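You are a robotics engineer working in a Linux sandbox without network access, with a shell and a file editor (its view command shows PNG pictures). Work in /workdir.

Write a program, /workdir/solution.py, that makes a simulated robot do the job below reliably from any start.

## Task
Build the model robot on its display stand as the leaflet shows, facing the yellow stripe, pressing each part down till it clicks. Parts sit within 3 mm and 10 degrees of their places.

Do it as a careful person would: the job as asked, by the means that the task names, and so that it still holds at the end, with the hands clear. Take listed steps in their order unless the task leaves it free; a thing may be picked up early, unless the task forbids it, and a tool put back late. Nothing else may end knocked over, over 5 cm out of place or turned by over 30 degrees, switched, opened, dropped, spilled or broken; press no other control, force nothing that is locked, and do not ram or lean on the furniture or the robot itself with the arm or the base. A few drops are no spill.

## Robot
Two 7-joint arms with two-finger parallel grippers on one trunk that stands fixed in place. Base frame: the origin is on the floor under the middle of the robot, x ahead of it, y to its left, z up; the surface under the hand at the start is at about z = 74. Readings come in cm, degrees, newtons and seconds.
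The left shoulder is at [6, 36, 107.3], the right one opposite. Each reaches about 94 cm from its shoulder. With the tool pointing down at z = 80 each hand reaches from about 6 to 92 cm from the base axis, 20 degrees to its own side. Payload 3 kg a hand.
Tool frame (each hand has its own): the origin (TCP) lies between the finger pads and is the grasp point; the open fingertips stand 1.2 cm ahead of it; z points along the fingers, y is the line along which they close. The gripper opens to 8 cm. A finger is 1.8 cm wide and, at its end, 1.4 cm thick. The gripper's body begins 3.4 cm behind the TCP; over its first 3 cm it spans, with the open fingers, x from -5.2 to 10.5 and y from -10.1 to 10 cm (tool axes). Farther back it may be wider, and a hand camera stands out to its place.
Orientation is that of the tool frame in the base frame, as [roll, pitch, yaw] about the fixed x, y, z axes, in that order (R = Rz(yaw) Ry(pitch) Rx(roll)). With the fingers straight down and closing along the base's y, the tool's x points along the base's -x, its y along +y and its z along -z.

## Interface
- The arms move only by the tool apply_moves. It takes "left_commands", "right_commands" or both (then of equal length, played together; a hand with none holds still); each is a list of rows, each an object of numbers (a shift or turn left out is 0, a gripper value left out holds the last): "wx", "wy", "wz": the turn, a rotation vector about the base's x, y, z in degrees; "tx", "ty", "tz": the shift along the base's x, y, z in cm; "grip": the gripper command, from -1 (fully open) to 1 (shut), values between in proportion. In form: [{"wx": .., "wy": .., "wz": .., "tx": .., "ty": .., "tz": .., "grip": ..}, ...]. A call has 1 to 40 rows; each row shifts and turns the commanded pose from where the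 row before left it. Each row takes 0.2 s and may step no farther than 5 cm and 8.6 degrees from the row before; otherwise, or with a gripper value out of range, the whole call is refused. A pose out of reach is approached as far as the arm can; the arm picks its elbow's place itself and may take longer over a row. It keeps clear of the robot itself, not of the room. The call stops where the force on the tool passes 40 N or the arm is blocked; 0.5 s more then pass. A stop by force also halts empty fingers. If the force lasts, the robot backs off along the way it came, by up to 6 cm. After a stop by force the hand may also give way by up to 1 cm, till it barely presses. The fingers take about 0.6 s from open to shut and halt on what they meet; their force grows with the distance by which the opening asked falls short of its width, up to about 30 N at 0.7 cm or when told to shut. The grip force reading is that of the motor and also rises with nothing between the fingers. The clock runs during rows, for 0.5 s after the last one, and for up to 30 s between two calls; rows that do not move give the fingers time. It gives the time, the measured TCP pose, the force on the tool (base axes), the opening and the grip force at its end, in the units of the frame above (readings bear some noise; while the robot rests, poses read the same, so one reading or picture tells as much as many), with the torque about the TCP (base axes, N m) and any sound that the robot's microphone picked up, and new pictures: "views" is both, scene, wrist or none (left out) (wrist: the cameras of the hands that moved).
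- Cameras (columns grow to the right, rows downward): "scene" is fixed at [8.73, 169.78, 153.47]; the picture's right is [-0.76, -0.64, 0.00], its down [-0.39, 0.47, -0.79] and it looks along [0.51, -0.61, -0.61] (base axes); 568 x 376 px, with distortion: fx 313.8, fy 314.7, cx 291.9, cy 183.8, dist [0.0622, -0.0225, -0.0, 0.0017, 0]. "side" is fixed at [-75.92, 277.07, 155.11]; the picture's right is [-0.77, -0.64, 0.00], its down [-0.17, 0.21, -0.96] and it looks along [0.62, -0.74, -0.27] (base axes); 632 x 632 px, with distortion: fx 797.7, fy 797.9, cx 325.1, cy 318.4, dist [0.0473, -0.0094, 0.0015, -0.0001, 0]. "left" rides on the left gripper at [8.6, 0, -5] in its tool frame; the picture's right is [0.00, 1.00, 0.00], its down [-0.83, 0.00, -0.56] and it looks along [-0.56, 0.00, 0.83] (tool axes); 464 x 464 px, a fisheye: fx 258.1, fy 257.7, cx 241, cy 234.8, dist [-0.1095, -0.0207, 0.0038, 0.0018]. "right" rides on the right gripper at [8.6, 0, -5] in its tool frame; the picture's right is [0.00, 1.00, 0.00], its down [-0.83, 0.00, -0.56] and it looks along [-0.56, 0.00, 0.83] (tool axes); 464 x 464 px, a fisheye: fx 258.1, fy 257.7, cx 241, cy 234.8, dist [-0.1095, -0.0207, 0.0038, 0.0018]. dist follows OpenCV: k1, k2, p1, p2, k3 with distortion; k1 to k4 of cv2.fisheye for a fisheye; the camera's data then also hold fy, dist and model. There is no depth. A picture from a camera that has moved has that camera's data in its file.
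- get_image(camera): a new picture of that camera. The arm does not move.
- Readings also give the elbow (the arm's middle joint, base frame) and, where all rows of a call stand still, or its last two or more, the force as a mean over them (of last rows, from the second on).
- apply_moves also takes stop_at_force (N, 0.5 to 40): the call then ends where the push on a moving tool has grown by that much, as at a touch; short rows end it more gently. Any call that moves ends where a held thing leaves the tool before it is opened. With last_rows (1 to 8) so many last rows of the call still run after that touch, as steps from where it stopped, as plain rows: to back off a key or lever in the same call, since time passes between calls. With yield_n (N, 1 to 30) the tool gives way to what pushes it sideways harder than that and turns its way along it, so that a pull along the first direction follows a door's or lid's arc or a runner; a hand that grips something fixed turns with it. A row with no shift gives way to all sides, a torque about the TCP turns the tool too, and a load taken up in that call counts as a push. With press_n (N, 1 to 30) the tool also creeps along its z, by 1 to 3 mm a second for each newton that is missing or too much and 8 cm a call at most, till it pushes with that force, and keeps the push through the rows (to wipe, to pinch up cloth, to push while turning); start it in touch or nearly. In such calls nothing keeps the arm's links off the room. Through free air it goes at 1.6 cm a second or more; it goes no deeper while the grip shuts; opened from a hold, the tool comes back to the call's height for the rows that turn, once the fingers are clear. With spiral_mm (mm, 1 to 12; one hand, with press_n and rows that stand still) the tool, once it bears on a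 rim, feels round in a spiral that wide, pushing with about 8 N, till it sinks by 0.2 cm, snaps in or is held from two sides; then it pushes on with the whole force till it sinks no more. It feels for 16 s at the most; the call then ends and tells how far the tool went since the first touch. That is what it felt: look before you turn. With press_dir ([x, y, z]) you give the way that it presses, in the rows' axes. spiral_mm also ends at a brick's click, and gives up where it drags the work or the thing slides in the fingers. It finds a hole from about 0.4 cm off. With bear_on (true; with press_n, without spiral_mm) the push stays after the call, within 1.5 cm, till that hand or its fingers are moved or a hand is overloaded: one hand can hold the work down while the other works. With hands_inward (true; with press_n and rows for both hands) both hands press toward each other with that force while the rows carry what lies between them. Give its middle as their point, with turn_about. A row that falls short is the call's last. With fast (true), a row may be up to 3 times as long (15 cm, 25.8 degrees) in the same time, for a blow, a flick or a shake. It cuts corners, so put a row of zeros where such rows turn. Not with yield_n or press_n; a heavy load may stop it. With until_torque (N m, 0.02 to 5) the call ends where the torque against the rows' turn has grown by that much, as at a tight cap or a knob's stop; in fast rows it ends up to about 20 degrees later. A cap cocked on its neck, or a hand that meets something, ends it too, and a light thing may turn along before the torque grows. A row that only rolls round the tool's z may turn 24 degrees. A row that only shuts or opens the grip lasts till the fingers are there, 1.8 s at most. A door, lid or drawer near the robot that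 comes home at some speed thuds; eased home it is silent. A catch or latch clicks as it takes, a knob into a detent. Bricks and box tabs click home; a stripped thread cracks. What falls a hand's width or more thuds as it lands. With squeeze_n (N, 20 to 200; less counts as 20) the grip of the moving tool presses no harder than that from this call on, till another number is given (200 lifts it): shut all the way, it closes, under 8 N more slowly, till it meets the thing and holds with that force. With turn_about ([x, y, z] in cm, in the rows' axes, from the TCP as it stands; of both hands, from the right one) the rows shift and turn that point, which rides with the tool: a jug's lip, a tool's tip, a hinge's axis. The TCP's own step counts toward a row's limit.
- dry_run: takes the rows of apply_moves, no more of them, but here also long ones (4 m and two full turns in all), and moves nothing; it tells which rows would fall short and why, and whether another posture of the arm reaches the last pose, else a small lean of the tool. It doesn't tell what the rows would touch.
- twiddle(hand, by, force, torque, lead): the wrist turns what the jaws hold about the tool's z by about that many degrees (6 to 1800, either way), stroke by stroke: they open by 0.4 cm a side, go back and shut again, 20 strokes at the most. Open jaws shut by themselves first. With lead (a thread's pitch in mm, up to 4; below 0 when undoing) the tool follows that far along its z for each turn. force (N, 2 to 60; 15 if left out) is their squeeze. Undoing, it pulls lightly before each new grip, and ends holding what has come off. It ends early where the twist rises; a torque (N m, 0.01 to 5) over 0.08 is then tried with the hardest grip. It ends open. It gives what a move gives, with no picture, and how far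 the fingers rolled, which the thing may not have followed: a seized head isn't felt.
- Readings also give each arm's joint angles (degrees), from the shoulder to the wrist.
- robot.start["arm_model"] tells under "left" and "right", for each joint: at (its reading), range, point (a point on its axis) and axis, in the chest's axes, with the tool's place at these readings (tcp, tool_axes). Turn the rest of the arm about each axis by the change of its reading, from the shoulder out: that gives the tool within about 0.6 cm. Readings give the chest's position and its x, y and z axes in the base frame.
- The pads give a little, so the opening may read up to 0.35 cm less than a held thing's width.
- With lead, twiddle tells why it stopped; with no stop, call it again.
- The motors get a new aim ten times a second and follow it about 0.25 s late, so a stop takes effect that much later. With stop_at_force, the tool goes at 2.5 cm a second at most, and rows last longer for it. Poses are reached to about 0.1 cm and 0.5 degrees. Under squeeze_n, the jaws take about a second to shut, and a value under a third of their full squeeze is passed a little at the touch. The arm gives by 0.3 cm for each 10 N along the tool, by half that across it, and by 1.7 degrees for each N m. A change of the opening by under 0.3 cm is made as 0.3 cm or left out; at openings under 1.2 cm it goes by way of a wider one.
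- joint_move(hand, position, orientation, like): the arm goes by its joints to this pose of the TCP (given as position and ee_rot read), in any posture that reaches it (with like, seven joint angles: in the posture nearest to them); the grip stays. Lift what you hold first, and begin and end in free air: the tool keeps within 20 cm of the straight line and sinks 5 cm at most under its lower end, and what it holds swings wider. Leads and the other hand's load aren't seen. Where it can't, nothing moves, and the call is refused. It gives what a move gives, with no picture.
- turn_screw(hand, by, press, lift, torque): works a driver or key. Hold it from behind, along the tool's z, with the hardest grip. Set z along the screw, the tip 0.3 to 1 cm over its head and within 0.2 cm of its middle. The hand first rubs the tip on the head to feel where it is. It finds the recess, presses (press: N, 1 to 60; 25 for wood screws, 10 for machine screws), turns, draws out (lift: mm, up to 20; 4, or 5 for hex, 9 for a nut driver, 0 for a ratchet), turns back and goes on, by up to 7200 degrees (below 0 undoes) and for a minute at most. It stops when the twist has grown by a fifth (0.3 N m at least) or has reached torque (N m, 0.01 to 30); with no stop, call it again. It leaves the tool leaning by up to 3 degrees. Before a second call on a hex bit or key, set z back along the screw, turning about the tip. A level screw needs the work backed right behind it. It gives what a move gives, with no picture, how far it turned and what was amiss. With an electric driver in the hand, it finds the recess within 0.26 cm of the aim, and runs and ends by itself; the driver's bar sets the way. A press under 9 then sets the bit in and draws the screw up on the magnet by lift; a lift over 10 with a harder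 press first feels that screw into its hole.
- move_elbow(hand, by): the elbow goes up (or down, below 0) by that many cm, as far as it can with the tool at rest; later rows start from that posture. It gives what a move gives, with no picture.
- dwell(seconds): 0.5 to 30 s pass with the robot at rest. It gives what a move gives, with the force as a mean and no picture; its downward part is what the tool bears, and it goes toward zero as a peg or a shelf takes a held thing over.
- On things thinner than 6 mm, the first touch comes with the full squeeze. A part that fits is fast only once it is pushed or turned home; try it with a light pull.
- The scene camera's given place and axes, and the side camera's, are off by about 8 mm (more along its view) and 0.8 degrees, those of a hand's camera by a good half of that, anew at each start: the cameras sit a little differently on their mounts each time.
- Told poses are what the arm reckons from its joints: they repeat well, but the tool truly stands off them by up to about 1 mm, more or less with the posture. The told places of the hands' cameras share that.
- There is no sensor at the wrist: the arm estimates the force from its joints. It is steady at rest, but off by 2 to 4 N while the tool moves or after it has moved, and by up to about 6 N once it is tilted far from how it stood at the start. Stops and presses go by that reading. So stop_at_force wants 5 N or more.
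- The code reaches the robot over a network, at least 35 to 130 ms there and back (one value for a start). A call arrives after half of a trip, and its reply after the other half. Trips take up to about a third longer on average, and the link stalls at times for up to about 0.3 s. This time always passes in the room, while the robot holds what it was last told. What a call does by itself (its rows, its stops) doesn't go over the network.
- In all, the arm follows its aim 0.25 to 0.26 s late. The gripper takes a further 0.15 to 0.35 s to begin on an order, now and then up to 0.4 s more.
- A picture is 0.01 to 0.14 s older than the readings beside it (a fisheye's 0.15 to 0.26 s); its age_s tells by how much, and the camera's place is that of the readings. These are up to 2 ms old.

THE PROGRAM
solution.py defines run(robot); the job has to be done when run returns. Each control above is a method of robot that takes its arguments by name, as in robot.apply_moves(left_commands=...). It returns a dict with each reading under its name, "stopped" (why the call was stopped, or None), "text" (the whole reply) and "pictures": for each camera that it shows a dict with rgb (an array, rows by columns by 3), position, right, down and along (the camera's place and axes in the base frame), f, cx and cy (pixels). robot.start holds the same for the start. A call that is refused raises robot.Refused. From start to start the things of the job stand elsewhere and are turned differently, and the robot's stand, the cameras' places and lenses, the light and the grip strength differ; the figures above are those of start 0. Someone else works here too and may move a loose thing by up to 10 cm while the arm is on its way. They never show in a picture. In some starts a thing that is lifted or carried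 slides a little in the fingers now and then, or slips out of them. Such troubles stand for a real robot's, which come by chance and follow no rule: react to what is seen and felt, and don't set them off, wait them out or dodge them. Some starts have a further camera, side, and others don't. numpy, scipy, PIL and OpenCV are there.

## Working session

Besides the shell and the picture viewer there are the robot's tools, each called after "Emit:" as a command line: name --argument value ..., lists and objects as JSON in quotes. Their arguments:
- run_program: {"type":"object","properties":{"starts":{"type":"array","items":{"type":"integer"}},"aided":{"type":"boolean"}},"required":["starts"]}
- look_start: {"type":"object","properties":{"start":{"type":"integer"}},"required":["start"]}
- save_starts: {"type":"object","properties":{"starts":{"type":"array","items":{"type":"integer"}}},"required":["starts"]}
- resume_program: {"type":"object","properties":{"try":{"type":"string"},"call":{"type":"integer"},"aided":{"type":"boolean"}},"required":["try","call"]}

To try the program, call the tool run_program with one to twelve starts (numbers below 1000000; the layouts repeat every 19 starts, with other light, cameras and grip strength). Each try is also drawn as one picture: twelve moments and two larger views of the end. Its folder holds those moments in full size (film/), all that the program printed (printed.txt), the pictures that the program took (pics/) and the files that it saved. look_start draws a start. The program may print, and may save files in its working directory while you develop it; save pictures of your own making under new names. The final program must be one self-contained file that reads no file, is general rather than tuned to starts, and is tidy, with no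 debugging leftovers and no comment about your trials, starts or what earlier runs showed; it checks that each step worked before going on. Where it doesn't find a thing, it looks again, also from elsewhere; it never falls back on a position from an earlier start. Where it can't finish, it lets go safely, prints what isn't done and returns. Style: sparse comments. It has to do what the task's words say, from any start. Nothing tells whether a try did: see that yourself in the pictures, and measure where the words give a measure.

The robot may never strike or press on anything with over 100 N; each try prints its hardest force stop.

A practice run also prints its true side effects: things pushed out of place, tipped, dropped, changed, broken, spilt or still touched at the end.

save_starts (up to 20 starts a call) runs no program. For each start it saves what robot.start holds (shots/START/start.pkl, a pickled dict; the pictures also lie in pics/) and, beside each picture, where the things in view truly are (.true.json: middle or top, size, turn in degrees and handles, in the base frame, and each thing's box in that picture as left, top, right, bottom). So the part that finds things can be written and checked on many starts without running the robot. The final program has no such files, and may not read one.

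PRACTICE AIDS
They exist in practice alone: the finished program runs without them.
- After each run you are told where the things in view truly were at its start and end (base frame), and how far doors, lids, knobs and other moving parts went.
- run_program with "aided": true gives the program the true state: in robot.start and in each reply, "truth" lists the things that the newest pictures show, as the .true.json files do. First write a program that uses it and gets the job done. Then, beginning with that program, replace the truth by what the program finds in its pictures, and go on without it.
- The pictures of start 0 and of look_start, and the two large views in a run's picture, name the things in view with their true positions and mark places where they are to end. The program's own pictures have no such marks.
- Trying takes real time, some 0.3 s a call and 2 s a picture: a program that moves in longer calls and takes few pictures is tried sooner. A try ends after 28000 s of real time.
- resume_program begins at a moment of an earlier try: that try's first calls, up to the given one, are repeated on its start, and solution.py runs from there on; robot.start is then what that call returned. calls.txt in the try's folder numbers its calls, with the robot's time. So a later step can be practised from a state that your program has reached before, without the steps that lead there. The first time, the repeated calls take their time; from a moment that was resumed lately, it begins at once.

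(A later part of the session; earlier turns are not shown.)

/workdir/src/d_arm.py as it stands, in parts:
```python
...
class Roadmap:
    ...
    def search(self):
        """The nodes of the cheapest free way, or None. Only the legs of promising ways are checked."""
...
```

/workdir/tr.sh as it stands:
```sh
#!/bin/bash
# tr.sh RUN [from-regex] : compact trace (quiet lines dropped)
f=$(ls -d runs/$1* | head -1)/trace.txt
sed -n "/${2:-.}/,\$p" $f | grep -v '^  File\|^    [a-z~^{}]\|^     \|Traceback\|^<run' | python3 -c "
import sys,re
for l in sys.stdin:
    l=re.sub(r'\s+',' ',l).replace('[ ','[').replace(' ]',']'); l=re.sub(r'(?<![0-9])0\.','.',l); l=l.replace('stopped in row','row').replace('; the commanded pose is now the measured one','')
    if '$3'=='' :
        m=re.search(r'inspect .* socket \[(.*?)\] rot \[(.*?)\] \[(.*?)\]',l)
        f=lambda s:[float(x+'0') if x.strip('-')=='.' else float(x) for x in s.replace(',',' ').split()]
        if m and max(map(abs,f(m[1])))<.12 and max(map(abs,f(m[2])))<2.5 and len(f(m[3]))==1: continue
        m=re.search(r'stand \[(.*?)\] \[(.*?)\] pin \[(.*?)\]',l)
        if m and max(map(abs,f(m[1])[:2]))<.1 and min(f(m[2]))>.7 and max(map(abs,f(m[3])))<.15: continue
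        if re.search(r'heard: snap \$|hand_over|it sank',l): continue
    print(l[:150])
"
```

```bash
cd /workdir && ./tr.sh 022_start95 'GREEN ARM' | grep -v "rungs\|elbow\|search\|plan\|seized\|bear [4-9] " | cut -c1-120 | head -90
```

```text
[348] GREEN ARM t 554 cpu 73 
[364] inspect right [63] socket [-.01 .04 .01] rot [-. -.4 .1] [.51, .53, .32, .57, .18, -.1, .5] 
[370] brace -1.0 [-4.29 .24 13.06] [.9 -.3 -.3] 2.7 look 64 off 13 
[373] stand [-. .03 .21] [.7] pin [-.02 .03 -.01] 
[407] bear 32 at [.02 .08 -.03] F [-. -1. 17.] snap n 12 
[412] RED ARM t 647 cpu 84 
[456] brace -1.0 [6.23 . 14.36] [-1. . -.3] 2.6 look 76 off 5 
[459] inspect left [78] socket [-.11 .03 -.37] rot [.6 4.4 .3] [.75, .58, .01, .57, .49, -.14, .77, .63] 
[520] bear 32 at [.07 . .35] F [-2. -3. 11.] snap n 5 
[525] HEAD t 833 cpu 100 
[548] stand [.34 -. .06] [.83] pin [-.03 .04 .03] 
[570] bear 32 at [.04 .11 .09] F [-1. 2. 15.] snap n 4 
[573] BEACON t 908 cpu 105 
[591] lay 
[613] inspect right [93] socket [-.01 .01 -.02] rot [-. -.8 -.] [.65, .33, .58, .68, -.45, -.02, .64, .63] 
[652] bear 32 at [-. .07 -.02] F [-3. -3. 17.] snap n 11 
[655] GREEN GUARD t 1059 cpu 147 
[678] brace -1.0 [-6.1 .46 14.36] [.8 -.5 -.3] 3.1 look 100 off 24 
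[679] stand [-.1 -.04 .18] [.82] pin [-.06 .05 .03] 
[731] bear 32 at [.06 .08 .13] F [-1. -1. 15.] snap n 9 
[736] RED GUARD t 1169 cpu 160 
[756] inspect right [106] socket [.01 -.01 .03] rot [.1 -2.5 .3] [.97] 
[763] brace 1.0 [-7.08 . 5.83] [1. -. -.2] 1.5 look 107 off 9 
[766] inspect right [109] socket [.01 .02 -.] rot [-.1 .5 -.1] [.46, -.16, .49, .33, .4, .09, .1] 
[796] bear 32 at [.01 .17 .23] F [-3. -5. 23.] snap n 13 
[801] MALLET t 1277 cpu 174 
[819] lay 
[845] inspect right [119] socket [.02 -.07 -.17] rot [-.2 6.9 -.8] [.88, .42, .54, .44, .21, .26, .37, .68] 
[853] inspect right [121, 122] socket [-.02 .01 .12] rot [.8 -7.2 1.1] [.69, .15, .03, .95, -.15, -.04, .07, .55] 
[870] brace 1.0 [-5.93 -6.04 5.88] [. 1. -.1] 1.1 look 125 off 22 
[939] bear 32 at [.05 .15 .17] F [-2. 3. 20.] snap n 8 
[944] SHIELD t 1565 cpu 264 
[966] TROUBLE the right hand did not arrive [] 
[970] inspect right [132] socket [.01 -.05 .05] rot [-.3 2.6 -.4] [.69, .58, .66, .69, .2, .4, .47] 
[975] inspect right [133, 134] socket [.01 . -.] rot [.8 -3.5 -.2] [.82] 
[991] brace 1.0 [7. -3.49 5.52] [-1. . -.2] 1.7 look 137 off 15 
[992] inspect left [138] socket [.01 -.02 .01] rot [.4 .3 -.6] [.9, .93, .68, .71, .75, .5, .67, .84] 
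[992] stand [-.04 .11 -.11] [.98] pin [-.05 .09 .03] 
[994] inspect left [139] socket [. .01 .] rot [.1 .3 -.2] [.9, .93, .72, .72, .82, .5, .76, .84] 
[996] STOP row 3 (left hand): the force on the tool changed by as much as was asked; the commanded pose now li 
[1101] heard: pop, snap 
[1101] bear 32 at [-.25 -.07 .78] F [-4. 2. 15.] pop, snap n 10 
[1115] sits True [.87] 
[1115] poke 
[1125] brace 1.0 [6.59 -3.8 5.46] [-1. -.3 -.1] 2.0 look 142 off 17 
[1147] STOP row 11 (right hand): the force on the tool changed by as much as was asked; the commanded pose now 
[1147] TROUBLE the right hand meets something on its way to the brace [.87] 
[1158] sits True [.89] 
[1158] poke 
[1168] brace 1.0 [6.59 -3.8 5.46] [-1. -.3 -.1] 6.0 look 146 off 10 
[1193] STOP row 12 (right hand): the force on the tool changed by as much as was asked; the commanded pose now 
[1193] TROUBLE the right hand meets something on its way to the brace [.73] 
[1204] sits True [.87] 
[1204] poke 
[1213] brace 1.0 [7.52 -2.79 5.4] [-1. .3 -.2] 6.7 look 150 off 9 
[1245] STOP row 12 (right hand): the force on the tool changed by as much as was asked; the commanded pose now 
[1245] TROUBLE the right hand meets something on its way to the brace [.89] 
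[1257] sits True [.84] 
[1257] poke 
[1266] brace 1.0 [7.32 -3.42 5.92] [-.9 -.2 -.3] 8.3 look 154 off 13 
[1307] bear 32 at [4.22 -4.23 11.23] F [-4. 5. 34.] n 16 
[1311] poke 
[1320] brace 1.0 [7.32 -3.42 5.92] [-.9 -.2 -.3] 8.3 look 156 off 13 
[1363] bear 32 at [4.1 -4.5 11.16] F [-6. 6. 33.] n 14 
```

```bash
cd /workdir && sed -n '/^\[991\]/,/^\[1115\]/p' runs/022_start95/trace.txt | cut -c1-330; sed -n '/^\[456\]/,/^\[525\]/p' runs/022_start95/trace.txt | cut -c1-300; cat d20.py; python3 d20.py 022_start95 | tail -22 | cut -c1-200
```

```text
[991]   brace 1.0 [ 7.   -3.49  5.52] [-1.   0.  -0.2] 1.7 look 137 off 15
[992]    inspect left [138] socket [ 0.01 -0.02  0.01] rot [ 0.4  0.3 -0.6] [0.9, 0.93, 0.68, 0.71, 0.75, 0.5, 0.67, 0.84]
[992]    stand [-0.04  0.11 -0.11] [0.98] pin [-0.05  0.09  0.03]
[994]    inspect left [139] socket [0.   0.01 0.  ] rot [ 0.1  0.3 -0.2] [0.9, 0.93, 0.72, 0.72, 0.82, 0.5, 0.76, 0.84]
[994]    stand [ 0.   -0.01  0.15] [0.88] pin [-0.04  0.12  0.03]
[996]    STOP stopped in row 3 (left hand): the force on the tool changed by as much as was asked; the commanded pose now li
[999]    bear 4 at [0.09 0.02 1.22] F [-1. -3.  8.]  n 0
[1003]    bear 4 at [-0.   -0.04  1.21] F [-1. -4.  5.]  n 0
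[1007]    bear 4 at [0.   0.03 1.22] F [-3. -3.  6.]  n 0
[1013]    bear 4 at [-0.01  0.01  1.2 ] F [ 0. -1.  6.]  n 2
[1019]    bear 4 at [-0.07 -0.02  1.2 ] F [-1. -3.  5.]  n 2
[1027]    bear 4 at [-0.1   0.1   1.21] F [-1.  0.  6.]  n 4
[1036]    bear 4 at [-0.02 -0.15  1.2 ] F [ 0. -0.  5.]  n 5
[1044]    bear 4 at [-0.26 -0.05  1.15] F [-2.  1.  5.]  n 4
[1054]    bear 4 at [-0.15 -0.02  1.2 ] F [-1. -1.  5.]  n 6
[1062]    bear 4 at [-0.15 -0.13  1.21] F [-1.  0.  6.]  n 5
[1071]    bear 4 at [0.06 0.19 1.22] F [-2.  1.  6.]  n 5
[1088]    bear 4 at [-0.29  0.03  0.59] F [-2. -1.  5.]  n 13
[1101]     heard: pop, snap
[1101]    bear 32 at [-0.25 -0.07  0.78] F [-4.  2. 15.] pop, snap n 10
[1101]       rungs 0.00|-2,-1,5 0.12|-0,-0,0 ; 0.00|-2,-1,5 0.17|-0,-0,-2 ; 0.01|-2,-1,6 0.19|0,-0,-4 ; 0.03|-3,-1,6 0.27|1,-0,-6 ; 0.05|-3,-1,6 0.29|0,-0,-7 ; 0.05|-4,0,8 0.34|1,-1,-10 ; 0.02|-2,0,10 0.38|0,-0,-13 ; 0.02|-2,0,10 0.41|0,-1,-15 ; 0.10|-2,0,11 0.50|2,-0,-18 ; 0.19|-4,2,15 0.79|1,-2,-13
[1115]   sits True [0.87]
[456]   brace -1.0 [ 6.23  0.   14.36] [-1.   0.  -0.3] 2.6 look 76 off 5
[457]    inspect left [77] socket [-0.01 -0.   -0.01] rot [ 0.2 -0.1  0. ] [0.73]
[457]    stand [-0.04 -0.06 -0.2 ] [0.87] pin [-0.05  0.03 -0.02]
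[459]    inspect left [78] socket [-0.11  0.03 -0.37] rot [0.6 4.4 0.3] [0.75, 0.58, 0.01, 0.57, 0.49, -0.14, 0.77, 0.63]
[459]    stand [-0.    0.01 -0.1 ] [0.8] pin [-0.03  0.05 -0.01]
[464]    bear 4 at [-0.05  0.06  1.13] F [2. 1. 5.]  n 0
[471]    bear 4 at [0.05 0.02 1.12] F [0. 1. 6.]  n 3
[480]    bear 4 at [ 0.11 -0.08  1.09] F [ 0. -3.  6.]  n 5
[491]    bear 4 at [0.04 0.01 0.92] F [-1. -3.  5.]  n 7
[494]    bear 9 at [0.05 0.01 0.91] F [-3. -1. 10.]  n 3
[505]    bear 4 at [ 0.04 -0.04  0.89] F [-1. -1.  6.]  n 7
[512]    bear 9 at [0.01 0.01 0.41] F [-2. -2.  9.]  n 7
[520]     heard: snap
[520]    bear 32 at [0.07 0.   0.35] F [-2. -3. 11.] snap n 5
[520]       rungs 0.00|-1,-3,9 -0.09|-0,-0,0 ; 0.00|-1,-3,9 -0.17|-0,1,-0 ; -0.00|-1,-4,9 -0.23|-1,1,1 ; 0.00|-2,-4,10 -0.26|-1,1,2 ; -0.06|-2,-3,11 -0.31|-0,2,5
[525] HEAD t 833 cpu 100
from dv import *
L=looks(sys.argv[1]); names=['stand']+list(SEATS); last=None
print('     ',' '.join(f'{n[:6] if " " not in n else n[0]+n.split()[1][:4]:>6}' for n in names))
for k,l in enumerate(L):
    if not l['built'] or not l['truth']: continue
    tr={NAME.get(t['name'],t['name']):t for t in l['truth']}
    row=[(f"{tr[n]['centre'][2]:.1f}"+(f"/{tr[n]['tilt']}" if tr[n].get('tilt') else '') if n in tr and n in ('stand',)+l['built'] else '') for n in names]
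    if last is None or any(a and a!=b for a,b in zip(row,last)):
        print(f"{l['call']:5}",' '.join(f'{a:>6}' for a in row))
    last=[a or b for a,b in zip(row,last or row)]
       stand   gleg   rleg  waist  chest backpa   garm   rarm   head beacon  gguar  rguar mallet shield
  115   75.8   80.0                                                                                    
  181          80.0   80.0                                                                             
  237          80.0   80.0   84.2                                                                      
  283          80.0   80.0   84.2   87.3                                                               
  352          80.0   80.0   84.2   87.3 88.4/1                                                        
  418   75.8   80.0   80.0   84.2   87.3 88.4/1   86.1                                                 
  531   75.8   80.0   80.0   84.2   87.3   88.3   86.1   86.1                                          
  579   75.8   80.0   80.0   84.2   87.3   88.3   86.1   86.1 90.7/1                                   
  659   75.8   80.0   80.0   84.2   87.3   88.3   86.1   86.1   90.7   92.7                            
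  742          80.0   80.0   84.2   87.3   88.3   86.1   86.1   90.7   92.7   89.5                     
  807          80.0   80.0   84.2   87.3   88.3   86.1   86.1   90.7   92.7   89.5   89.5              
  950   75.8   80.0   80.0   84.2   87.3   88.3   86.1   86.1   90.7   92.7   89.5   89.5   87.3       
 1112   75.8   80.0   80.0   84.3   87.4   88.5   86.2   86.3   90.8   92.8   89.7   89.7   87.5   84.7
```

```bash
cd /workdir && sed -n '/^\[1115\]/,/^\[1311\]/p' runs/022_start95/trace.txt | cut -c1-200 | grep -v "TROUBLE\|sits\|poke"; cat sv.py | head -20; python3 sv.py 022_start95 22 420 138:z9 142:z9 143:z9 147:z9 151:z9 155:z9
```

```text
[1124]    elbow right 23 -> 17 tool [0.01 0.07] 1s
[1125]   brace 1.0 [ 6.59 -3.8   5.46] [-1.  -0.3 -0.1] 2.0 look 142 off 17
[1126]    stand [ 0.05 -0.04  0.08] [0.87] pin [-0.1   0.08  0.01]
[1145]    bear 4 at [ 5.47 -4.5  10.69] F [-1. -0.  5.]  n 17
[1147]    STOP stopped in row 11 (right hand): the force on the tool changed by as much as was asked; the commanded pose now 
[1167]    elbow right 19 -> 10 tool [0.06 0.1 ] 1s
[1168]   brace 1.0 [ 6.59 -3.8   5.46] [-1.  -0.3 -0.1] 6.0 look 146 off 10
[1169]    stand [ 0.01 -0.02  0.3 ] [0.73] pin [-0.09  0.1   0.  ]
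[1191]    bear 4 at [ 5.53 -4.11 10.56] F [-3.  0.  5.]  n 20
[1193]    STOP stopped in row 12 (right hand): the force on the tool changed by as much as was asked; the commanded pose now 
[1213]   brace 1.0 [ 7.52 -2.79  5.4 ] [-1.   0.3 -0.2] 6.7 look 150 off 9
[1214]    stand [ 0.04 -0.01 -0.08] [0.89] pin [-0.06  0.11  0.04]
[1243]    bear 4 at [ 5.44 -3.93 10.66] F [-4. -3.  2.]  n 27
[1245]    STOP stopped in row 12 (right hand): the force on the tool changed by as much as was asked; the commanded pose now 
[1266]   brace 1.0 [ 7.32 -3.42  5.92] [-0.9 -0.2 -0.3] 8.3 look 154 off 13
[1267]    stand [ 0.06 -0.04 -0.05] [0.96] pin [-0.08  0.09 -0.04]
[1288]    bear 4 at [ 4.48 -4.1  11.01] F [-0.  1.  6.]  n 19
[1307]    bear 32 at [ 4.22 -4.23 11.23] F [-4.  5. 34.]  n 16
[1307]       rungs 0.04|-2,3,8 0.09|-0,0,-1 ; 0.04|-2,3,10 0.11|0,1,-2 ; 0.05|-3,4,12 0.20|1,0,-4 ; 0.08|-3,4,14 0.26|1,-0,-7 ; 0.08|-3,4,16 0.27|2,-0,-8 ; 0.10|-4,4,17 0.30|2,0,-10 ; 0.09|-4,4,19 0.3
# sv.py RUN size px n n n  : overlay pictures (size 0 = whole picture)
from dv import *
L=looks(sys.argv[1]); size=float(sys.argv[2]); px=int(sys.argv[3]); ims=[]
for a in sys.argv[4:]:
    n=int(a.rstrip('r').split(':')[0]); l=L[n]; v=lview(l); items=scene(l)
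    if size==0: ims.append(cv2.resize(v.rgb.astype(np.uint8),(px,px),interpolation=cv2.INTER_CUBIC)); continue
    c=None
    if ':' in a:
        k=a.rstrip('r').split(':')[1].replace('_',' ')
        c=l['tools'][l['hand']][:3,3] if k=='tcp' else apply(l['stand'],np.array([0,0,float(k[1:])])) if k[0]=='z' else apply(l['parts'][k],SHAPES[k].middle)
    c=apply(items[0][1],items[0][0].middle) if c is None else c
    items=[(s,T) for s,T in items if norm(apply(T,s.middle)-c)<size+s.radius]
    ims.append(draw(v,items,size,px,centre=c,lines=not a.endswith('r')))
sheet(ims,max(1,min(len(ims),1400//px)))
```

View /workdir/v/a.png

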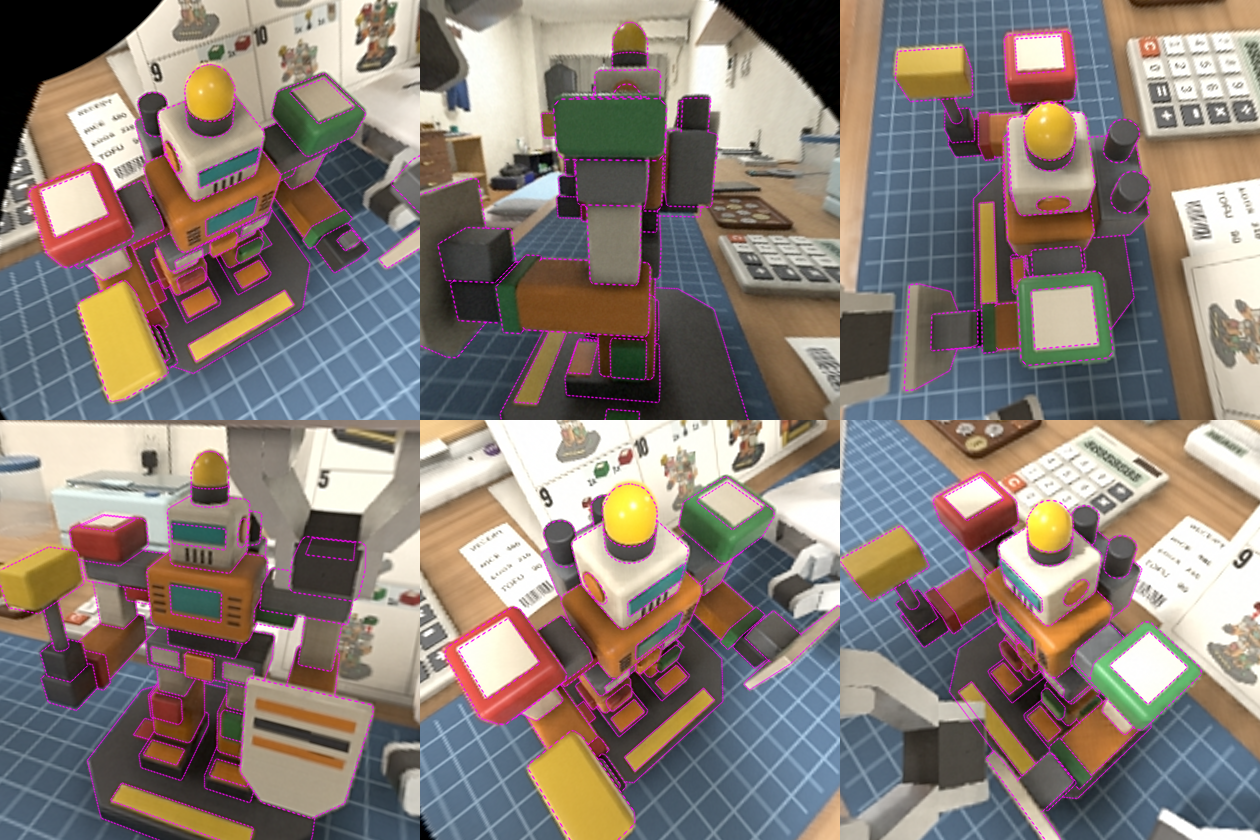

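```bash
cd /workdir && ./tr.sh 022_start108 'GREEN GUARD' | grep -v "elbow\|search\|plan\|seized\|bear [4-9] " | cut -c1-130 | uniq -f1 | head -50; grep -A2 "pop" runs/022_start108/trace.txt | grep rungs;  python3 d20.py 022_start108 | tail -5 | cut -c1-200
```

```text
[662] GREEN GUARD t 1041 cpu 158 
[687] brace -1.0 [-6.19 .24 14.36] [.9 -.3 -.3] 3.1 look 105 off 7 
[732] bear 32 at [.08 -.02 .08] F [-2. -2. 18.] snap n 10 
[732] rungs .00|1,-1,6 -.12|-0,0,-0 ; .00|1,-1,6 -.20|0,1,-0 ; .00|1,-1,6 -.25|-0,1,0 ; .00|1,-1,8 -.26|0,1,2 ; -.01|1,-1,9 -.26|-
[737] RED GUARD t 1148 cpu 170 
[765] brace 1.0 [-6.98 -.12 5.78] [1. .3 -.1] 1.6 look 112 off 3 
[792] heard: pop 
[792] bear 32 at [.06 .18 .5] F [-1. -3. 8.] pop n 7 
[792] rungs .00|-1,-1,5 .13|-0,-1,0 ; -.01|-1,-1,5 .22|-0,-1,-0 ; .00|-1,-1,5 .24|-1,-1,-2 ; .01|-2,-1,6 .26|0,-1,-6 ; .01|-2,-2,6
[806] sits True [1.09] 
[806] poke 
[834] bear 32 at [-.07 .11 18.7] F [-3. -1. 18.] snap n 9 
[834] rungs -.00|-2,-0,8 ; -.01|-2,-0,8 ; -.02|-3,-0,10 ; -.02|-3,0,11 ; -.03|-3,0,14 ; -.04|-3,-0,16 ; -.06|-2,-0,17 ; -.07|-3,-0
[836] poke 
[843] brace 1.0 [-7.08 . 5.83] [1. -. -.2] 1.5 look 118 off 0 
[865] heard: pop, snap 
[865] bear 32 at [-5.28 .23 15.7] F [-3. -4. 16.] pop, snap n 8 
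[865] rungs .00|-2,0,6 .11|-1,-1,-1 ; .00|-1,0,6 .25|-1,-0,0 ; .00|-2,-0,6 .27|-1,-0,-2 ; .03|-2,-0,6 .34|-3,-1,-6 ; .04|-1,-1,8 .
[869] poke 
[879] brace 1.0 [-7.08 . 5.83] [1. -. -.2] 1.5 look 120 off 0 
[916] bear 32 at [-5.32 .16 15.56] F [-4. -3. 36.] n 18 
[916] rungs .00|1,2,5 .11|0,-1,-0 ; .00|0,2,5 .20|1,-1,-0 ; .01|0,2,5 .21|0,-1,-1 ; .03|0,1,6 .25|1,-2,-2 ; .03|0,-2,8 .27|0,-0,-7
[920] MALLET t 1432 cpu 204 
[943] inspect right [126] socket [.04 .04 -.1] rot [.6 6.5 1.3] [.94, .47, .88, .39, .22, .31, .35, .81] 
[951] inspect right [128, 129] socket [-.07 .02 .11] rot [.8 -6.9 -1.2] [.59, .37, -.01, .83, -.23, -.16, .06, .54] 
[968] brace 1.0 [-6.05 -6.03 5.88] [.3 1. -.1] 1.1 look 132 off 23 
[969] stand [.13 -.03 .08] [.64] pin [. . .01] 
[971] inspect left [134] socket [-.03 -.01 -.01] rot [.1 -.4 -.1] [.7, .71, .56, .64, .2, .66, .62] 
[971] stand [.01 .01 .03] [.65] pin [. -.03 .01] 
[993] TROUBLE the mallet does not find its peg [.65] 
[1003] brace 1.0 [-6.5 -5.55 5.88] [.3 1. -.1] 1.1 look 135 off 6 
[1004] stand [-.09 .13 .61] [.7] pin [-.07 . .01] 
[1007] stand [-.01 -.03 .28] [.7] pin [-.1 -.02 -.01] 
[1032] TROUBLE the mallet does not find its peg [.7] 
[1043] brace 1.0 [-6.05 -6.03 5.88] [.3 1. -.1] 1.1 look 138 off 24 
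[1044] stand [.1 -.08 -.56] [.65] pin [-.03 .03 -.03] 
[1046] inspect left [140] socket [-.01 -.02 -.01] rot [.1 -.2 -.1] [.68, .68, .58, .63, .24, .64, .61] 
[1046] stand [. .01 -.02] [.65] pin [-.01 .01 -.03] 
[1072] TROUBLE the mallet does not find its peg [.65] 
[792]       rungs 0.00|-1,-1,5 0.13|-0,-1,0 ; -0.01|-1,-1,5 0.22|-0,-1,-0 ; 0.00|-1,-1,5 0.24|-1,-1,-2 ; 0.01|-2,-1,6 0.26|0,-1,-6 ; 0.01|-2,-2,6 0.27|1,-1,-8 ; 0.04|-2,-2,7 0.31|2,-1,-12 ; 0.25|-1,-3,8 0.57|0,-0,-11
[865]       rungs 0.00|-2,0,6 0.11|-1,-1,-1 ; 0.00|-1,0,6 0.25|-1,-0,0 ; 0.00|-2,-0,6 0.27|-1,-0,-2 ; 0.03|-2,-0,6 0.34|-3,-1,-6 ; 0.04|-1,-1,8 0.36|-2,0,-8 ; 0.05|-3,-2,10 0.39|0,-0,-15 ; 0.07|-3,-3,13 0.42|1,0,-18 ; 0.19|-3,-4,16 0.62|-1,2,-16
  669          80.0   80.0   84.2   87.3   88.3   86.1   86.1   90.7   92.7                            
  743   75.8   80.0   80.0   84.2   87.3   88.3   86.1   86.1   90.7   92.7   89.5                     
  803   75.8   80.0   80.0   84.3   87.4   88.5   86.3   86.3   90.9   92.8   89.7   89.8              
  843   75.8   80.0   80.0   84.2   87.3   88.3   86.1   86.1   90.7   92.7   89.5   89.7              
  879   75.8   80.0   80.0   84.3   87.4   88.5   86.3   86.3   90.8   92.8   89.7   89.7              
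```

```bash
cd /workdir && ./tr.sh 022_start112 | grep  "TROUBLE\|pop\|poke\|STOP\|sits\| t [0-9]\|bear 32" | cut -c1-110 | uniq -f1 | head -70; grep -A2 "pop" runs/022_start112/trace.txt | grep rungs;  python3 d20.py 022_start112 | tail -7 | cut -c1-200
```

```text
[49] GREEN LEG t 79 cpu 38 
[113] bear 32 at [.02 .07 .03] F [-3. -1. 17.] snap n 7 
[116] RED LEG t 206 cpu 46 
[140] TROUBLE the red leg slipped out of the right hand [] 
[215] bear 32 at [.01 .05 .02] F [-7. 2. 21.] snap n 8 
[218] WAIST t 377 cpu 62 
[264] bear 32 at [.05 .05 .02] F [-5. 2. 19.] snap n 7 
[267] CHEST t 445 cpu 68 
[308] bear 32 at [.06 .1 .05] F [-5. 2. 19.] snap n 8 
[311] BACKPACK t 503 cpu 72 
[375] bear 32 at [.01 .14 .05] F [-. -2. 15.] snap n 10 
[378] GREEN ARM t 631 cpu 97 
[394] TROUBLE the green arm slipped out of the right hand [-.12, -.08, .78] 
[459] bear 32 at [-.01 .06 .] F [-4. -2. 20.] snap n 16 
[464] RED ARM t 763 cpu 112 
[544] bear 32 at [.06 .02 .03] F [-3. -. 18.] snap n 10 
[549] HEAD t 919 cpu 140 
[595] TROUBLE the head slipped out of the left hand [] 
[642] bear 32 at [.05 .06 .11] F [-3. 2. 17.] snap n 8 
[645] BEACON t 1086 cpu 158 
[699] bear 32 at [.02 .02 .19] F [-1. -1. 14.] snap n 11 
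[702] GREEN GUARD t 1169 cpu 169 
[758] heard: snap, pop 
[758] bear 32 at [-.04 .13 .46] F [-4. 4. 19.] snap, pop n 12 
[772] sits True [1.09] 
[772] poke 
[798] bear 32 at [.1 .04 18.69] F [-2. -1. 17.] snap n 8 
[800] RED GUARD t 1326 cpu 186 
[853] bear 32 at [-.03 .06 .11] F [-5. 1. 20.] snap n 11 
[858] MALLET t 1413 cpu 197 
[933] bear 32 at [.04 .1 .16] F [-4. 2. 20.] snap n 10 
[938] SHIELD t 1567 cpu 230 
[960] STOP row 10 (right hand): the force on the tool changed by as much as was asked; the commanded pose now 
[982] TROUBLE the right hand did not arrive [] 
[1043] heard: pop, snap 
[1043] bear 32 at [.14 .04 .24] F [-8. 2. 22.] pop, snap n 12 
[1057] sits True [.83] 
[1057] poke 
[1091] STOP row 11 (right hand): the force on the tool changed by as much as was asked; the commanded pose now
[1091] TROUBLE the right hand meets something on its way to the brace [.89] 
[1102] sits True [.89] 
[1102] poke 
[1142] STOP row 11 (right hand): the force on the tool changed by as much as was asked; the commanded pose now
[1142] TROUBLE the right hand meets something on its way to the brace [.89] 
[1153] sits True [.82] 
[1153] poke 
[1188] STOP row 10 (right hand): the force on the tool changed by as much as was asked; the commanded pose now
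[1188] TROUBLE the right hand meets something on its way to the brace [.92] 
[1199] sits True [.82] 
[1199] poke 
[1241] STOP row 11 (right hand): the force on the tool changed by as much as was asked; the commanded pose now
[1241] TROUBLE the right hand meets something on its way to the brace [.88] 
[1252] sits True [.82] 
[1252] poke 
[1291] STOP row 9 (right hand): the force on the tool changed by as much as was asked; the commanded pose now 
[1291] TROUBLE the right hand meets something on its way to the brace [.81] 
[1302] sits True [.87] 
[1302] poke 
[1339] STOP row 12 (right hand): the force on the tool changed by as much as was asked; the commanded pose now
[1339] TROUBLE the right hand meets something on its way to the brace [.79] 
[1350] sits True [.83] 
[1350] poke 
[1388] STOP row 9 (right hand): the force on the tool changed by as much as was asked; the commanded pose now 
[1388] TROUBLE the right hand meets something on its way to the brace [.89] 
[1399] sits True [.82] 
[1399] poke 
[1453] bear 32 at [4.45 -4.2 11.08] F [-5. 4. 32.] n 17 
[1457] poke 
[1490] STOP row 10 (right hand): the force on the tool changed by as much as was asked; the commanded pose now
[1490] TROUBLE the right hand meets something on its way to the brace [.87] 
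[758]       rungs 0.00|0,-0,5 0.13|0,0,0 ; -0.00|0,-0,5 0.16|0,0,-2 ; 0.01|-0,-0,5 0.18|1,0,-3 ; 0.02|-0,1,7 0.20|1,0,-6 ; 0.03|-0,1,7 0.23|1,0,-11 ; 0.05|-1,2,8 0.25|1,-0,-12 ; 0.09|-1,2,10 0.34|2,-0,-15 ; 0.12|-3,4,12 0.37|3,-1,-17 ; 0.11|-3,3,12 0.36|3,-0,-17 ; 0.08|-3,3,14 0.35|3,-1,-18 ; 0.09|-3,3,16 0.37|2,-0,-20 ; 0.21|-4,4,19 0.57|2,-3,-20
[1043]       rungs 0.00|-0,0,5 0.07|-1,0,-1 ; 0.01|-1,0,5 0.11|-0,0,-2 ; 0.02|-1,0,5 0.19|-0,0,-4 ; 0.03|-1,1,6 0.21|-0,-0,-4 ; 0.06|-1,1,6 0.25|0,0,-7 ; 0.04|-2,1,9 0.27|1,-0,-9 ; 0.05|-3,2,11 0.34|1,0,-13 ; 0.06|-3,2,12 0.39|2,0,-16 ; 0.05|-4,0,14 0.40|3,1,-18 ; 0.05|-4,2,16 0.42|4,1,-21 ; 0.03|-5,1,17 0.40|4,1,-21 ; 0.09|-8,2,22 0.64|4,-2,-20
  769   75.8   80.0   80.0   84.3   87.4   88.4   86.3   86.3   90.8   92.8   89.7                     
  804          80.0   80.0   84.2   87.3   88.3   86.1   86.1   90.7   92.7   89.5                     
  864          80.0   80.0   84.2   87.3   88.3   86.1   86.1   90.7   92.7   89.5   89.5              
  944          80.0   80.0   84.2   87.3   88.3   86.1   86.1   90.7   92.7   89.5   89.5   87.3       
 1054   75.8   80.0   80.0   84.3   87.4   88.4   86.2   86.3   90.8   92.8   89.7   89.7   87.5   84.7
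 1347   75.8   80.0   80.0   84.3   87.4 88.5/1   86.2   86.3   90.8   92.8   89.7   89.7   87.5   84.7
 1596   75.8   80.0   80.0   84.3   87.4   88.5   86.2   86.3   90.8   92.8   89.7   89.7   87.5   84.7
```

```bash
cd /workdir && cat > d60.py <<'E'
# d60.py RUNGLOB sense : braced presses: presser z force / helper z force (/lift in 0.01 cm)
import re,glob,sys
for f in sorted(glob.glob(f'runs/{sys.argv[1]}*/trace.txt')):
    part=br=None
    for l in open(f):
        if m:=re.match(r'\[\d+\] ([A-Z ]+) t \d',l): part=m[1]; br=None; poke=''
        if 'poke' in l: poke='*'; br=None
        if m:=re.search(r'brace (\S+) \[(.*?)\]',l): br=float(m[1])
        if m:=re.search(r'bear 32 at .* F \[(.*?)\] (.*) n \d',l): out=m[2].strip()
        if 'rungs' in l and br==float(sys.argv[2]):
            R=[[float(x) for x in re.split(r'[|, ]',r.strip())] for r in l.split('rungs')[1].split(';') if r.strip()]
            if R and len(R[0])==8:
                r=R[-2] if len(R)>1 else R[-1]
                print(f[13:-10],(part[0]+part.split()[-1][:3]).lower()+poke,f'{out:9}',' '.join(f'{r[3]:.0f}/{-br*r[7]:.0f}/{100*r[0]:.0f}' for r in R[-7:]),'| h',*[int(x) for x in r[1:3]+r[5:7]])
E
python3 d60.py 02[012] 1
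```

```text
t48 sshi snap      6/8/2 6/8/3 10/13/4 11/16/5 13/19/9 14/21/7 16/23/-3 | h -3 2 1 0
t48 mmal snap      7/10/6 11/15/6 14/18/17 17/19/13 18/20/12 20/22/11 20/21/2 | h -2 1 2 1
t52 ggua snap      6/4/1 7/8/3 9/14/4 12/17/9 14/19/10 14/20/8 17/22/2 | h -4 3 1 -3
t52 sshi snap      7/4/1 7/7/3 9/10/4 13/15/4 14/19/5 16/22/6 17/24/-1 | h -2 4 4 -2
t52 mmal snap      5/3/1 6/7/3 8/9/4 9/13/6 14/16/4 16/23/8 17/24/2 | h 0 -3 2 1
t53 rgua snap      6/5/1 6/9/3 8/14/4 11/18/7 14/21/10 16/22/9 18/24/6 | h -1 -3 5 0
t53 sshi snap, pop 7/2/0 7/3/1 7/5/3 9/8/4 12/13/3 15/18/3 17/19/11 | h -3 1 2 1
t53 mmal snap      6/-0/0 6/3/1 7/6/4 11/10/3 14/15/5 16/19/10 18/21/0 | h -1 -1 2 0
t55 sshi snap      8/9/4 10/13/4 11/15/2 14/19/3 15/20/8 15/21/9 18/22/4 | h -2 1 2 0
t55 mmal snap      6/1/0 6/3/1 7/6/3 8/11/6 12/14/6 14/17/7 17/19/3 | h -1 0 2 0
t56 sshi           23/26/4 24/28/5 26/30/5 28/33/9 30/34/7 31/35/6 33/37/5 | h -5 3 4 0
t56 mmal snap      6/6/5 7/9/5 9/12/6 11/15/5 14/19/12 16/20/12 17/22/1 | h -1 -3 0 0
t57 sshi snap      7/7/3 9/10/4 12/15/8 14/18/7 15/21/8 16/22/5 16/23/-2 | h -2 2 2 -1
t57 mmal snap      6/8/4 8/13/5 11/16/5 13/20/5 16/23/12 16/24/7 18/26/-0 | h -2 -2 3 2
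t62 mmal snap      6/7/5 10/10/5 10/13/5 13/16/7 15/18/9 17/19/7 19/21/4 | h -3 -2 0 1
t62 sshi snap      9/11/4 11/13/5 13/16/5 14/19/6 15/19/4 17/23/4 18/24/-1 | h -4 3 5 0
t65 mmal* snap      4/4/0 5/8/4 6/11/4 9/16/7 13/20/11 15/22/11 16/23/3 | h -1 -2 2 1
t65 sshi snap      7/8/5 9/10/5 12/15/4 13/19/5 15/20/4 18/24/10 20/26/6 | h -1 2 3 -3
t66 mmal snap      9/10/4 12/14/5 16/19/14 18/20/14 20/22/11 22/24/9 23/24/-2 | h -2 2 1 1
t66 sshi snap      6/9/4 8/12/6 11/14/5 14/17/8 15/18/7 17/20/5 18/21/1 | h -4 1 4 2
t69 rgua snap      13/19/14 15/20/16 17/22/12 18/22/10 20/24/10 21/25/7 22/26/0 | h -3 -2 3 1
t69 mmal* snap      12/13/5 14/16/9 17/19/13 18/20/12 20/22/13 21/23/8 21/25/0 | h -2 -2 3 0
t69 sshi snap      7/7/4 8/9/4 11/13/6 13/15/5 14/18/5 16/20/5 18/24/3 | h -5 4 5 -1
t77 ggua snap      10/14/5 13/17/8 15/19/13 17/20/11 20/24/12 21/24/9 22/24/2 | h -4 3 5 -1
t77 mmal snap      6/3/1 6/5/2 6/8/6 10/13/6 12/15/9 15/18/13 16/20/2 | h -2 0 2 -1
t77 sshi snap      8/10/3 8/13/5 10/16/2 11/17/5 13/18/8 15/21/9 18/25/6 | h 1 4 2 -1
t78 ggua snap, pop 6/2/0 6/4/0 7/8/3 8/13/4 12/18/3 13/19/4 17/16/17 | h -2 3 2 -2
t78 mmal snap      5/0/-0 5/2/0 5/4/3 8/7/4 12/13/5 15/17/10 16/19/0 | h -5 3 2 1
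t78 sshi snap      6/7/5 8/10/5 11/13/8 12/16/8 15/18/11 16/20/6 17/22/-1 | h -3 2 2 -1
t101 ggua snap      6/8/3 6/10/4 9/15/3 13/20/8 14/22/13 18/22/12 18/25/3 | h -3 5 2 -1
t101 mmal snap      7/1/0 7/4/1 8/8/4 9/11/5 13/16/6 14/19/12 15/22/5 | h -2 2 1 -1
t101 sshi snap, pop 4/1/0 4/3/1 5/4/3 8/9/3 10/13/3 12/18/3 16/15/11 | h 1 1 3 0
t102 mmal snap      6/0/0 6/1/0 7/4/1 7/7/8 9/10/8 14/15/8 15/16/0 | h -1 0 0 1
t102 sshi snap, pop 6/3/0 7/7/1 7/9/3 10/14/1 10/16/1 11/19/5 14/18/5 | h -2 2 2 -1
t108 rgua pop       5/-0/0 5/0/-1 5/2/0 6/6/1 6/8/1 7/12/4 8/11/25 | h -2 -2 2 -1
t108 rgua* pop, snap 6/-0/0 6/2/0 6/6/3 8/8/4 10/15/5 13/18/7 16/16/19 | h -3 -3 1 0
t108 rgua*           22/23/9 24/24/10 27/25/8 28/27/8 31/29/8 32/31/9 36/33/8 | h -4 -3 5 -1
t109 ggua snap      6/8/4 10/15/4 12/18/10 14/20/8 17/24/13 18/24/13 20/26/6 | h -3 4 3 -1
t109 rgua snap, pop 7/8/3 9/14/3 13/18/9 15/20/7 17/23/9 18/23/3 21/25/1 | h -4 -3 4 -1
t109 mmal snap      6/8/6 9/10/3 12/15/5 17/19/13 18/20/14 23/23/13 22/23/-1 | h -3 2 0 1
t111 mmal snap      8/8/5 10/12/6 12/13/6 13/16/6 15/19/6 18/20/5 19/21/-5 | h -4 -2 3 0
t112 ggua snap, pop 8/12/5 10/15/9 12/17/12 12/17/11 14/18/8 16/20/9 19/20/21 | h -3 3 2 0
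t112 mmal snap      6/6/6 8/8/4 10/12/5 14/16/9 16/18/13 20/21/12 20/21/2 | h -4 1 3 0
t112 sshi pop, snap 9/9/4 11/13/5 12/16/6 14/18/5 16/21/5 17/21/3 22/20/9 | h -5 1 4 1
t112 sshi*           23/11/10 25/13/10 27/14/9 28/16/3 29/18/4 30/19/5 32/21/7 | h -5 3 4 0
t95 rgua snap      12/18/9 15/20/13 16/21/12 18/22/12 20/24/11 22/23/5 23/26/0 | h 0 -3 2 1
t95 mmal snap      7/4/2 7/7/6 9/9/6 12/13/8 14/16/8 17/18/13 20/20/5 | h -2 2 0 -1
t95 sshi pop, snap 6/6/3 6/7/5 8/10/5 10/13/2 10/15/2 11/18/10 15/13/19 | h -2 0 2 0
t95 sshi*           25/15/10 26/17/11 26/17/11 28/18/11 30/20/14 32/20/12 34/22/11 | h -4 5 3 1
t95 sshi*           22/10/10 24/12/10 26/12/7 28/15/7 29/17/7 31/18/9 33/20/10 | h -5 5 3 0
t99 mmal snap      9/12/4 11/16/10 14/19/13 15/20/14 18/21/12 20/22/9 20/24/1 | h -5 2 4 2
t99 sshi snap      8/11/6 11/14/5 13/16/3 14/18/7 15/20/6 17/22/7 20/25/4 | h -3 2 4 -2
```

```bash
cd /workdir && python3 d60.py 02[012] -1 | grep -v arm; python3 d60.py 02[012] -1 | grep arm | grep -c snap;  python3 d60.py 02[012] -1 | grep arm | grep -v "snap   "; grep -c pop runs/02[012]*/trace.txt | awk -F: '{s+=$2} END {print s/2}'
```

```text
t48 ggua snap      6/1/-1 8/3/-3 11/6/-5 13/8/-5 14/10/-14 | h 0 -1 0 0
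t48 rgua snap      11/6/1 12/9/1 15/10/0 17/9/0 18/12/0 20/12/-1 20/14/-11 | h -3 2 -2 0
t49 ggua snap      7/4/-1 9/5/-2 11/5/-2 12/7/-3 13/9/-4 15/9/-7 17/11/-13 | h -1 -1 1 1
t49 rgua snap      11/5/-3 12/8/-4 14/10/-5 15/11/-6 16/11/-6 18/13/-7 18/15/-16 | h -2 0 1 1
t50 ggua snap, pop 7/2/-1 8/4/-2 10/6/-3 11/8/-4 13/10/-4 15/10/-5 16/11/-13 | h -3 -1 -1 2
t50 rgua snap      8/3/-0 9/5/0 10/7/-1 14/9/-1 15/9/-2 16/11/-2 15/13/-10 | h -4 1 -1 0
t51 ggua snap      9/1/-2 8/3/-1 10/6/-2 12/7/-3 13/7/-3 15/9/-4 15/11/-15 | h -2 -1 -1 0
t51 rgua snap      10/6/-1 12/8/-1 14/8/-1 15/11/-1 16/13/-2 17/13/-3 19/15/-10 | h -2 2 0 2
t52 rgua snap      6/2/-0 8/5/-0 10/7/-0 12/7/-0 16/10/-1 18/12/-2 18/16/-9 | h -1 3 0 0
t53 ggua snap      6/2/1 8/6/-2 9/5/-2 11/7/-3 14/10/-4 16/11/-7 17/14/-12 | h -2 0 0 1
t54 ggua snap      16/9/-4 17/10/-4 19/11/-5 20/13/-5 23/14/-6 23/15/-6 24/17/-13 | h -5 -1 -1 2
t54 rgua snap, pop 10/6/-0 12/6/-1 13/10/-1 14/11/-1 16/11/-2 19/12/-3 19/14/-15 | h -2 1 0 0
t55 ggua snap, pop 9/6/-0 11/6/-1 12/8/-2 14/11/-3 15/11/-3 16/12/-4 18/6/-17 | h 0 -1 -2 0
t55 rgua snap      8/5/-1 10/4/-2 11/7/-2 13/7/-3 14/8/-4 16/10/-4 19/12/-13 | h -4 -1 0 1
t56 ggua snap, pop 6/1/-0 7/4/0 10/4/-2 11/6/-2 13/10/-3 15/10/-4 15/8/-13 | h -1 -2 -3 2
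t56 rgua snap      7/-1/1 7/-0/1 7/2/1 9/4/0 10/6/0 12/7/-1 13/9/-11 | h 0 -1 -1 0
t57 ggua snap      6/4/-0 7/5/-1 10/6/-2 12/8/-2 13/10/-4 15/12/-5 19/13/-9 | h -2 1 -1 1
t57 rgua snap, pop 9/4/-1 11/6/-1 12/8/-1 14/10/-2 18/10/-3 19/13/-3 20/14/-11 | h -4 2 0 -2
t60 ggua snap      7/0/-2 6/1/-2 7/4/-4 9/4/-4 10/5/-5 12/6/-12 | h -1 -1 0 1
t60 rgua snap      12/9/-2 14/9/-2 15/11/-2 16/11/-3 17/13/-3 19/15/-3 21/14/-12 | h -3 1 0 1
t62 ggua snap      17/12/-4 17/16/-3 18/15/-4 19/17/-5 21/17/-5 21/18/-5 22/18/-14 | h -2 1 -3 0
t62 rgua snap      9/5/-1 10/6/-1 12/8/-2 13/9/-2 15/9/-3 16/11/-4 18/12/-12 | h -1 1 0 0
t65 ggua snap      5/2/-0 7/4/-3 9/8/-4 12/8/-5 14/9/-6 16/12/-8 16/14/-17 | h -2 -3 -1 3
t65 rgua snap      7/1/-0 8/4/-1 11/6/-1 14/8/-2 16/11/-2 17/11/-3 18/16/-10 | h -2 0 2 1
t66 ggua snap      6/-0/0 6/1/0 8/2/-0 10/6/-0 11/6/-1 13/8/-2 14/10/-11 | h -3 -2 0 1
t69 ggua snap      9/4/-1 10/7/-1 12/7/-2 13/8/-2 17/10/-5 16/14/-4 18/14/-14 | h -2 -2 -2 0
t77 rgua snap      10/5/3 12/8/2 14/10/2 16/10/2 18/12/1 19/14/1 22/17/-10 | h -1 1 2 -1
t78 rgua snap      10/8/-0 12/10/-1 15/10/-2 17/12/-2 19/15/-3 19/15/-3 20/16/-12 | h -4 1 0 -1
t101 rgua snap      9/4/2 10/6/2 12/9/2 14/11/2 16/11/2 20/13/0 18/16/-9 | h -2 4 0 0
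t102 ggua snap      8/2/0 8/5/0 10/7/0 12/7/-1 13/10/-1 15/11/-3 15/13/-15 | h -3 0 0 0
t102 rgua snap      12/7/-1 12/9/-1 15/9/-1 16/11/-2 18/13/-2 19/15/-3 20/18/-10 | h -4 4 0 0
t108 ggua snap      8/2/0 9/4/-1 11/6/-2 12/9/-2 16/9/-3 17/10/-4 18/11/-15 | h -2 -2 0 1
t111 ggua snap      6/3/-1 9/4/-3 10/6/-3 12/8/-4 13/9/-5 15/9/-6 16/11/-14 | h -1 0 0 0
t111 rgua snap      10/6/0 12/8/0 13/10/0 16/10/-2 18/10/-2 19/14/-2 20/14/-11 | h -4 3 0 -1
t112 rgua snap      12/5/-1 12/7/0 14/8/-1 15/10/-1 17/11/0 19/13/0 20/14/-11 | h -2 1 0 0
t95 ggua snap      6/2/0 6/4/0 9/4/-2 10/6/-3 12/8/-4 13/10/-7 15/10/-12 | h 0 -1 1 -1
t99 ggua snap      9/3/-1 8/5/-1 10/6/-2 12/9/-3 14/11/-4 15/11/-5 18/13/-14 | h -3 -3 1 -2
t99 rgua snap      11/7/0 13/7/-1 15/10/-1 16/11/-1 18/13/-3 20/14/-3 21/15/-12 | h -3 2 -3 0
49
20
```

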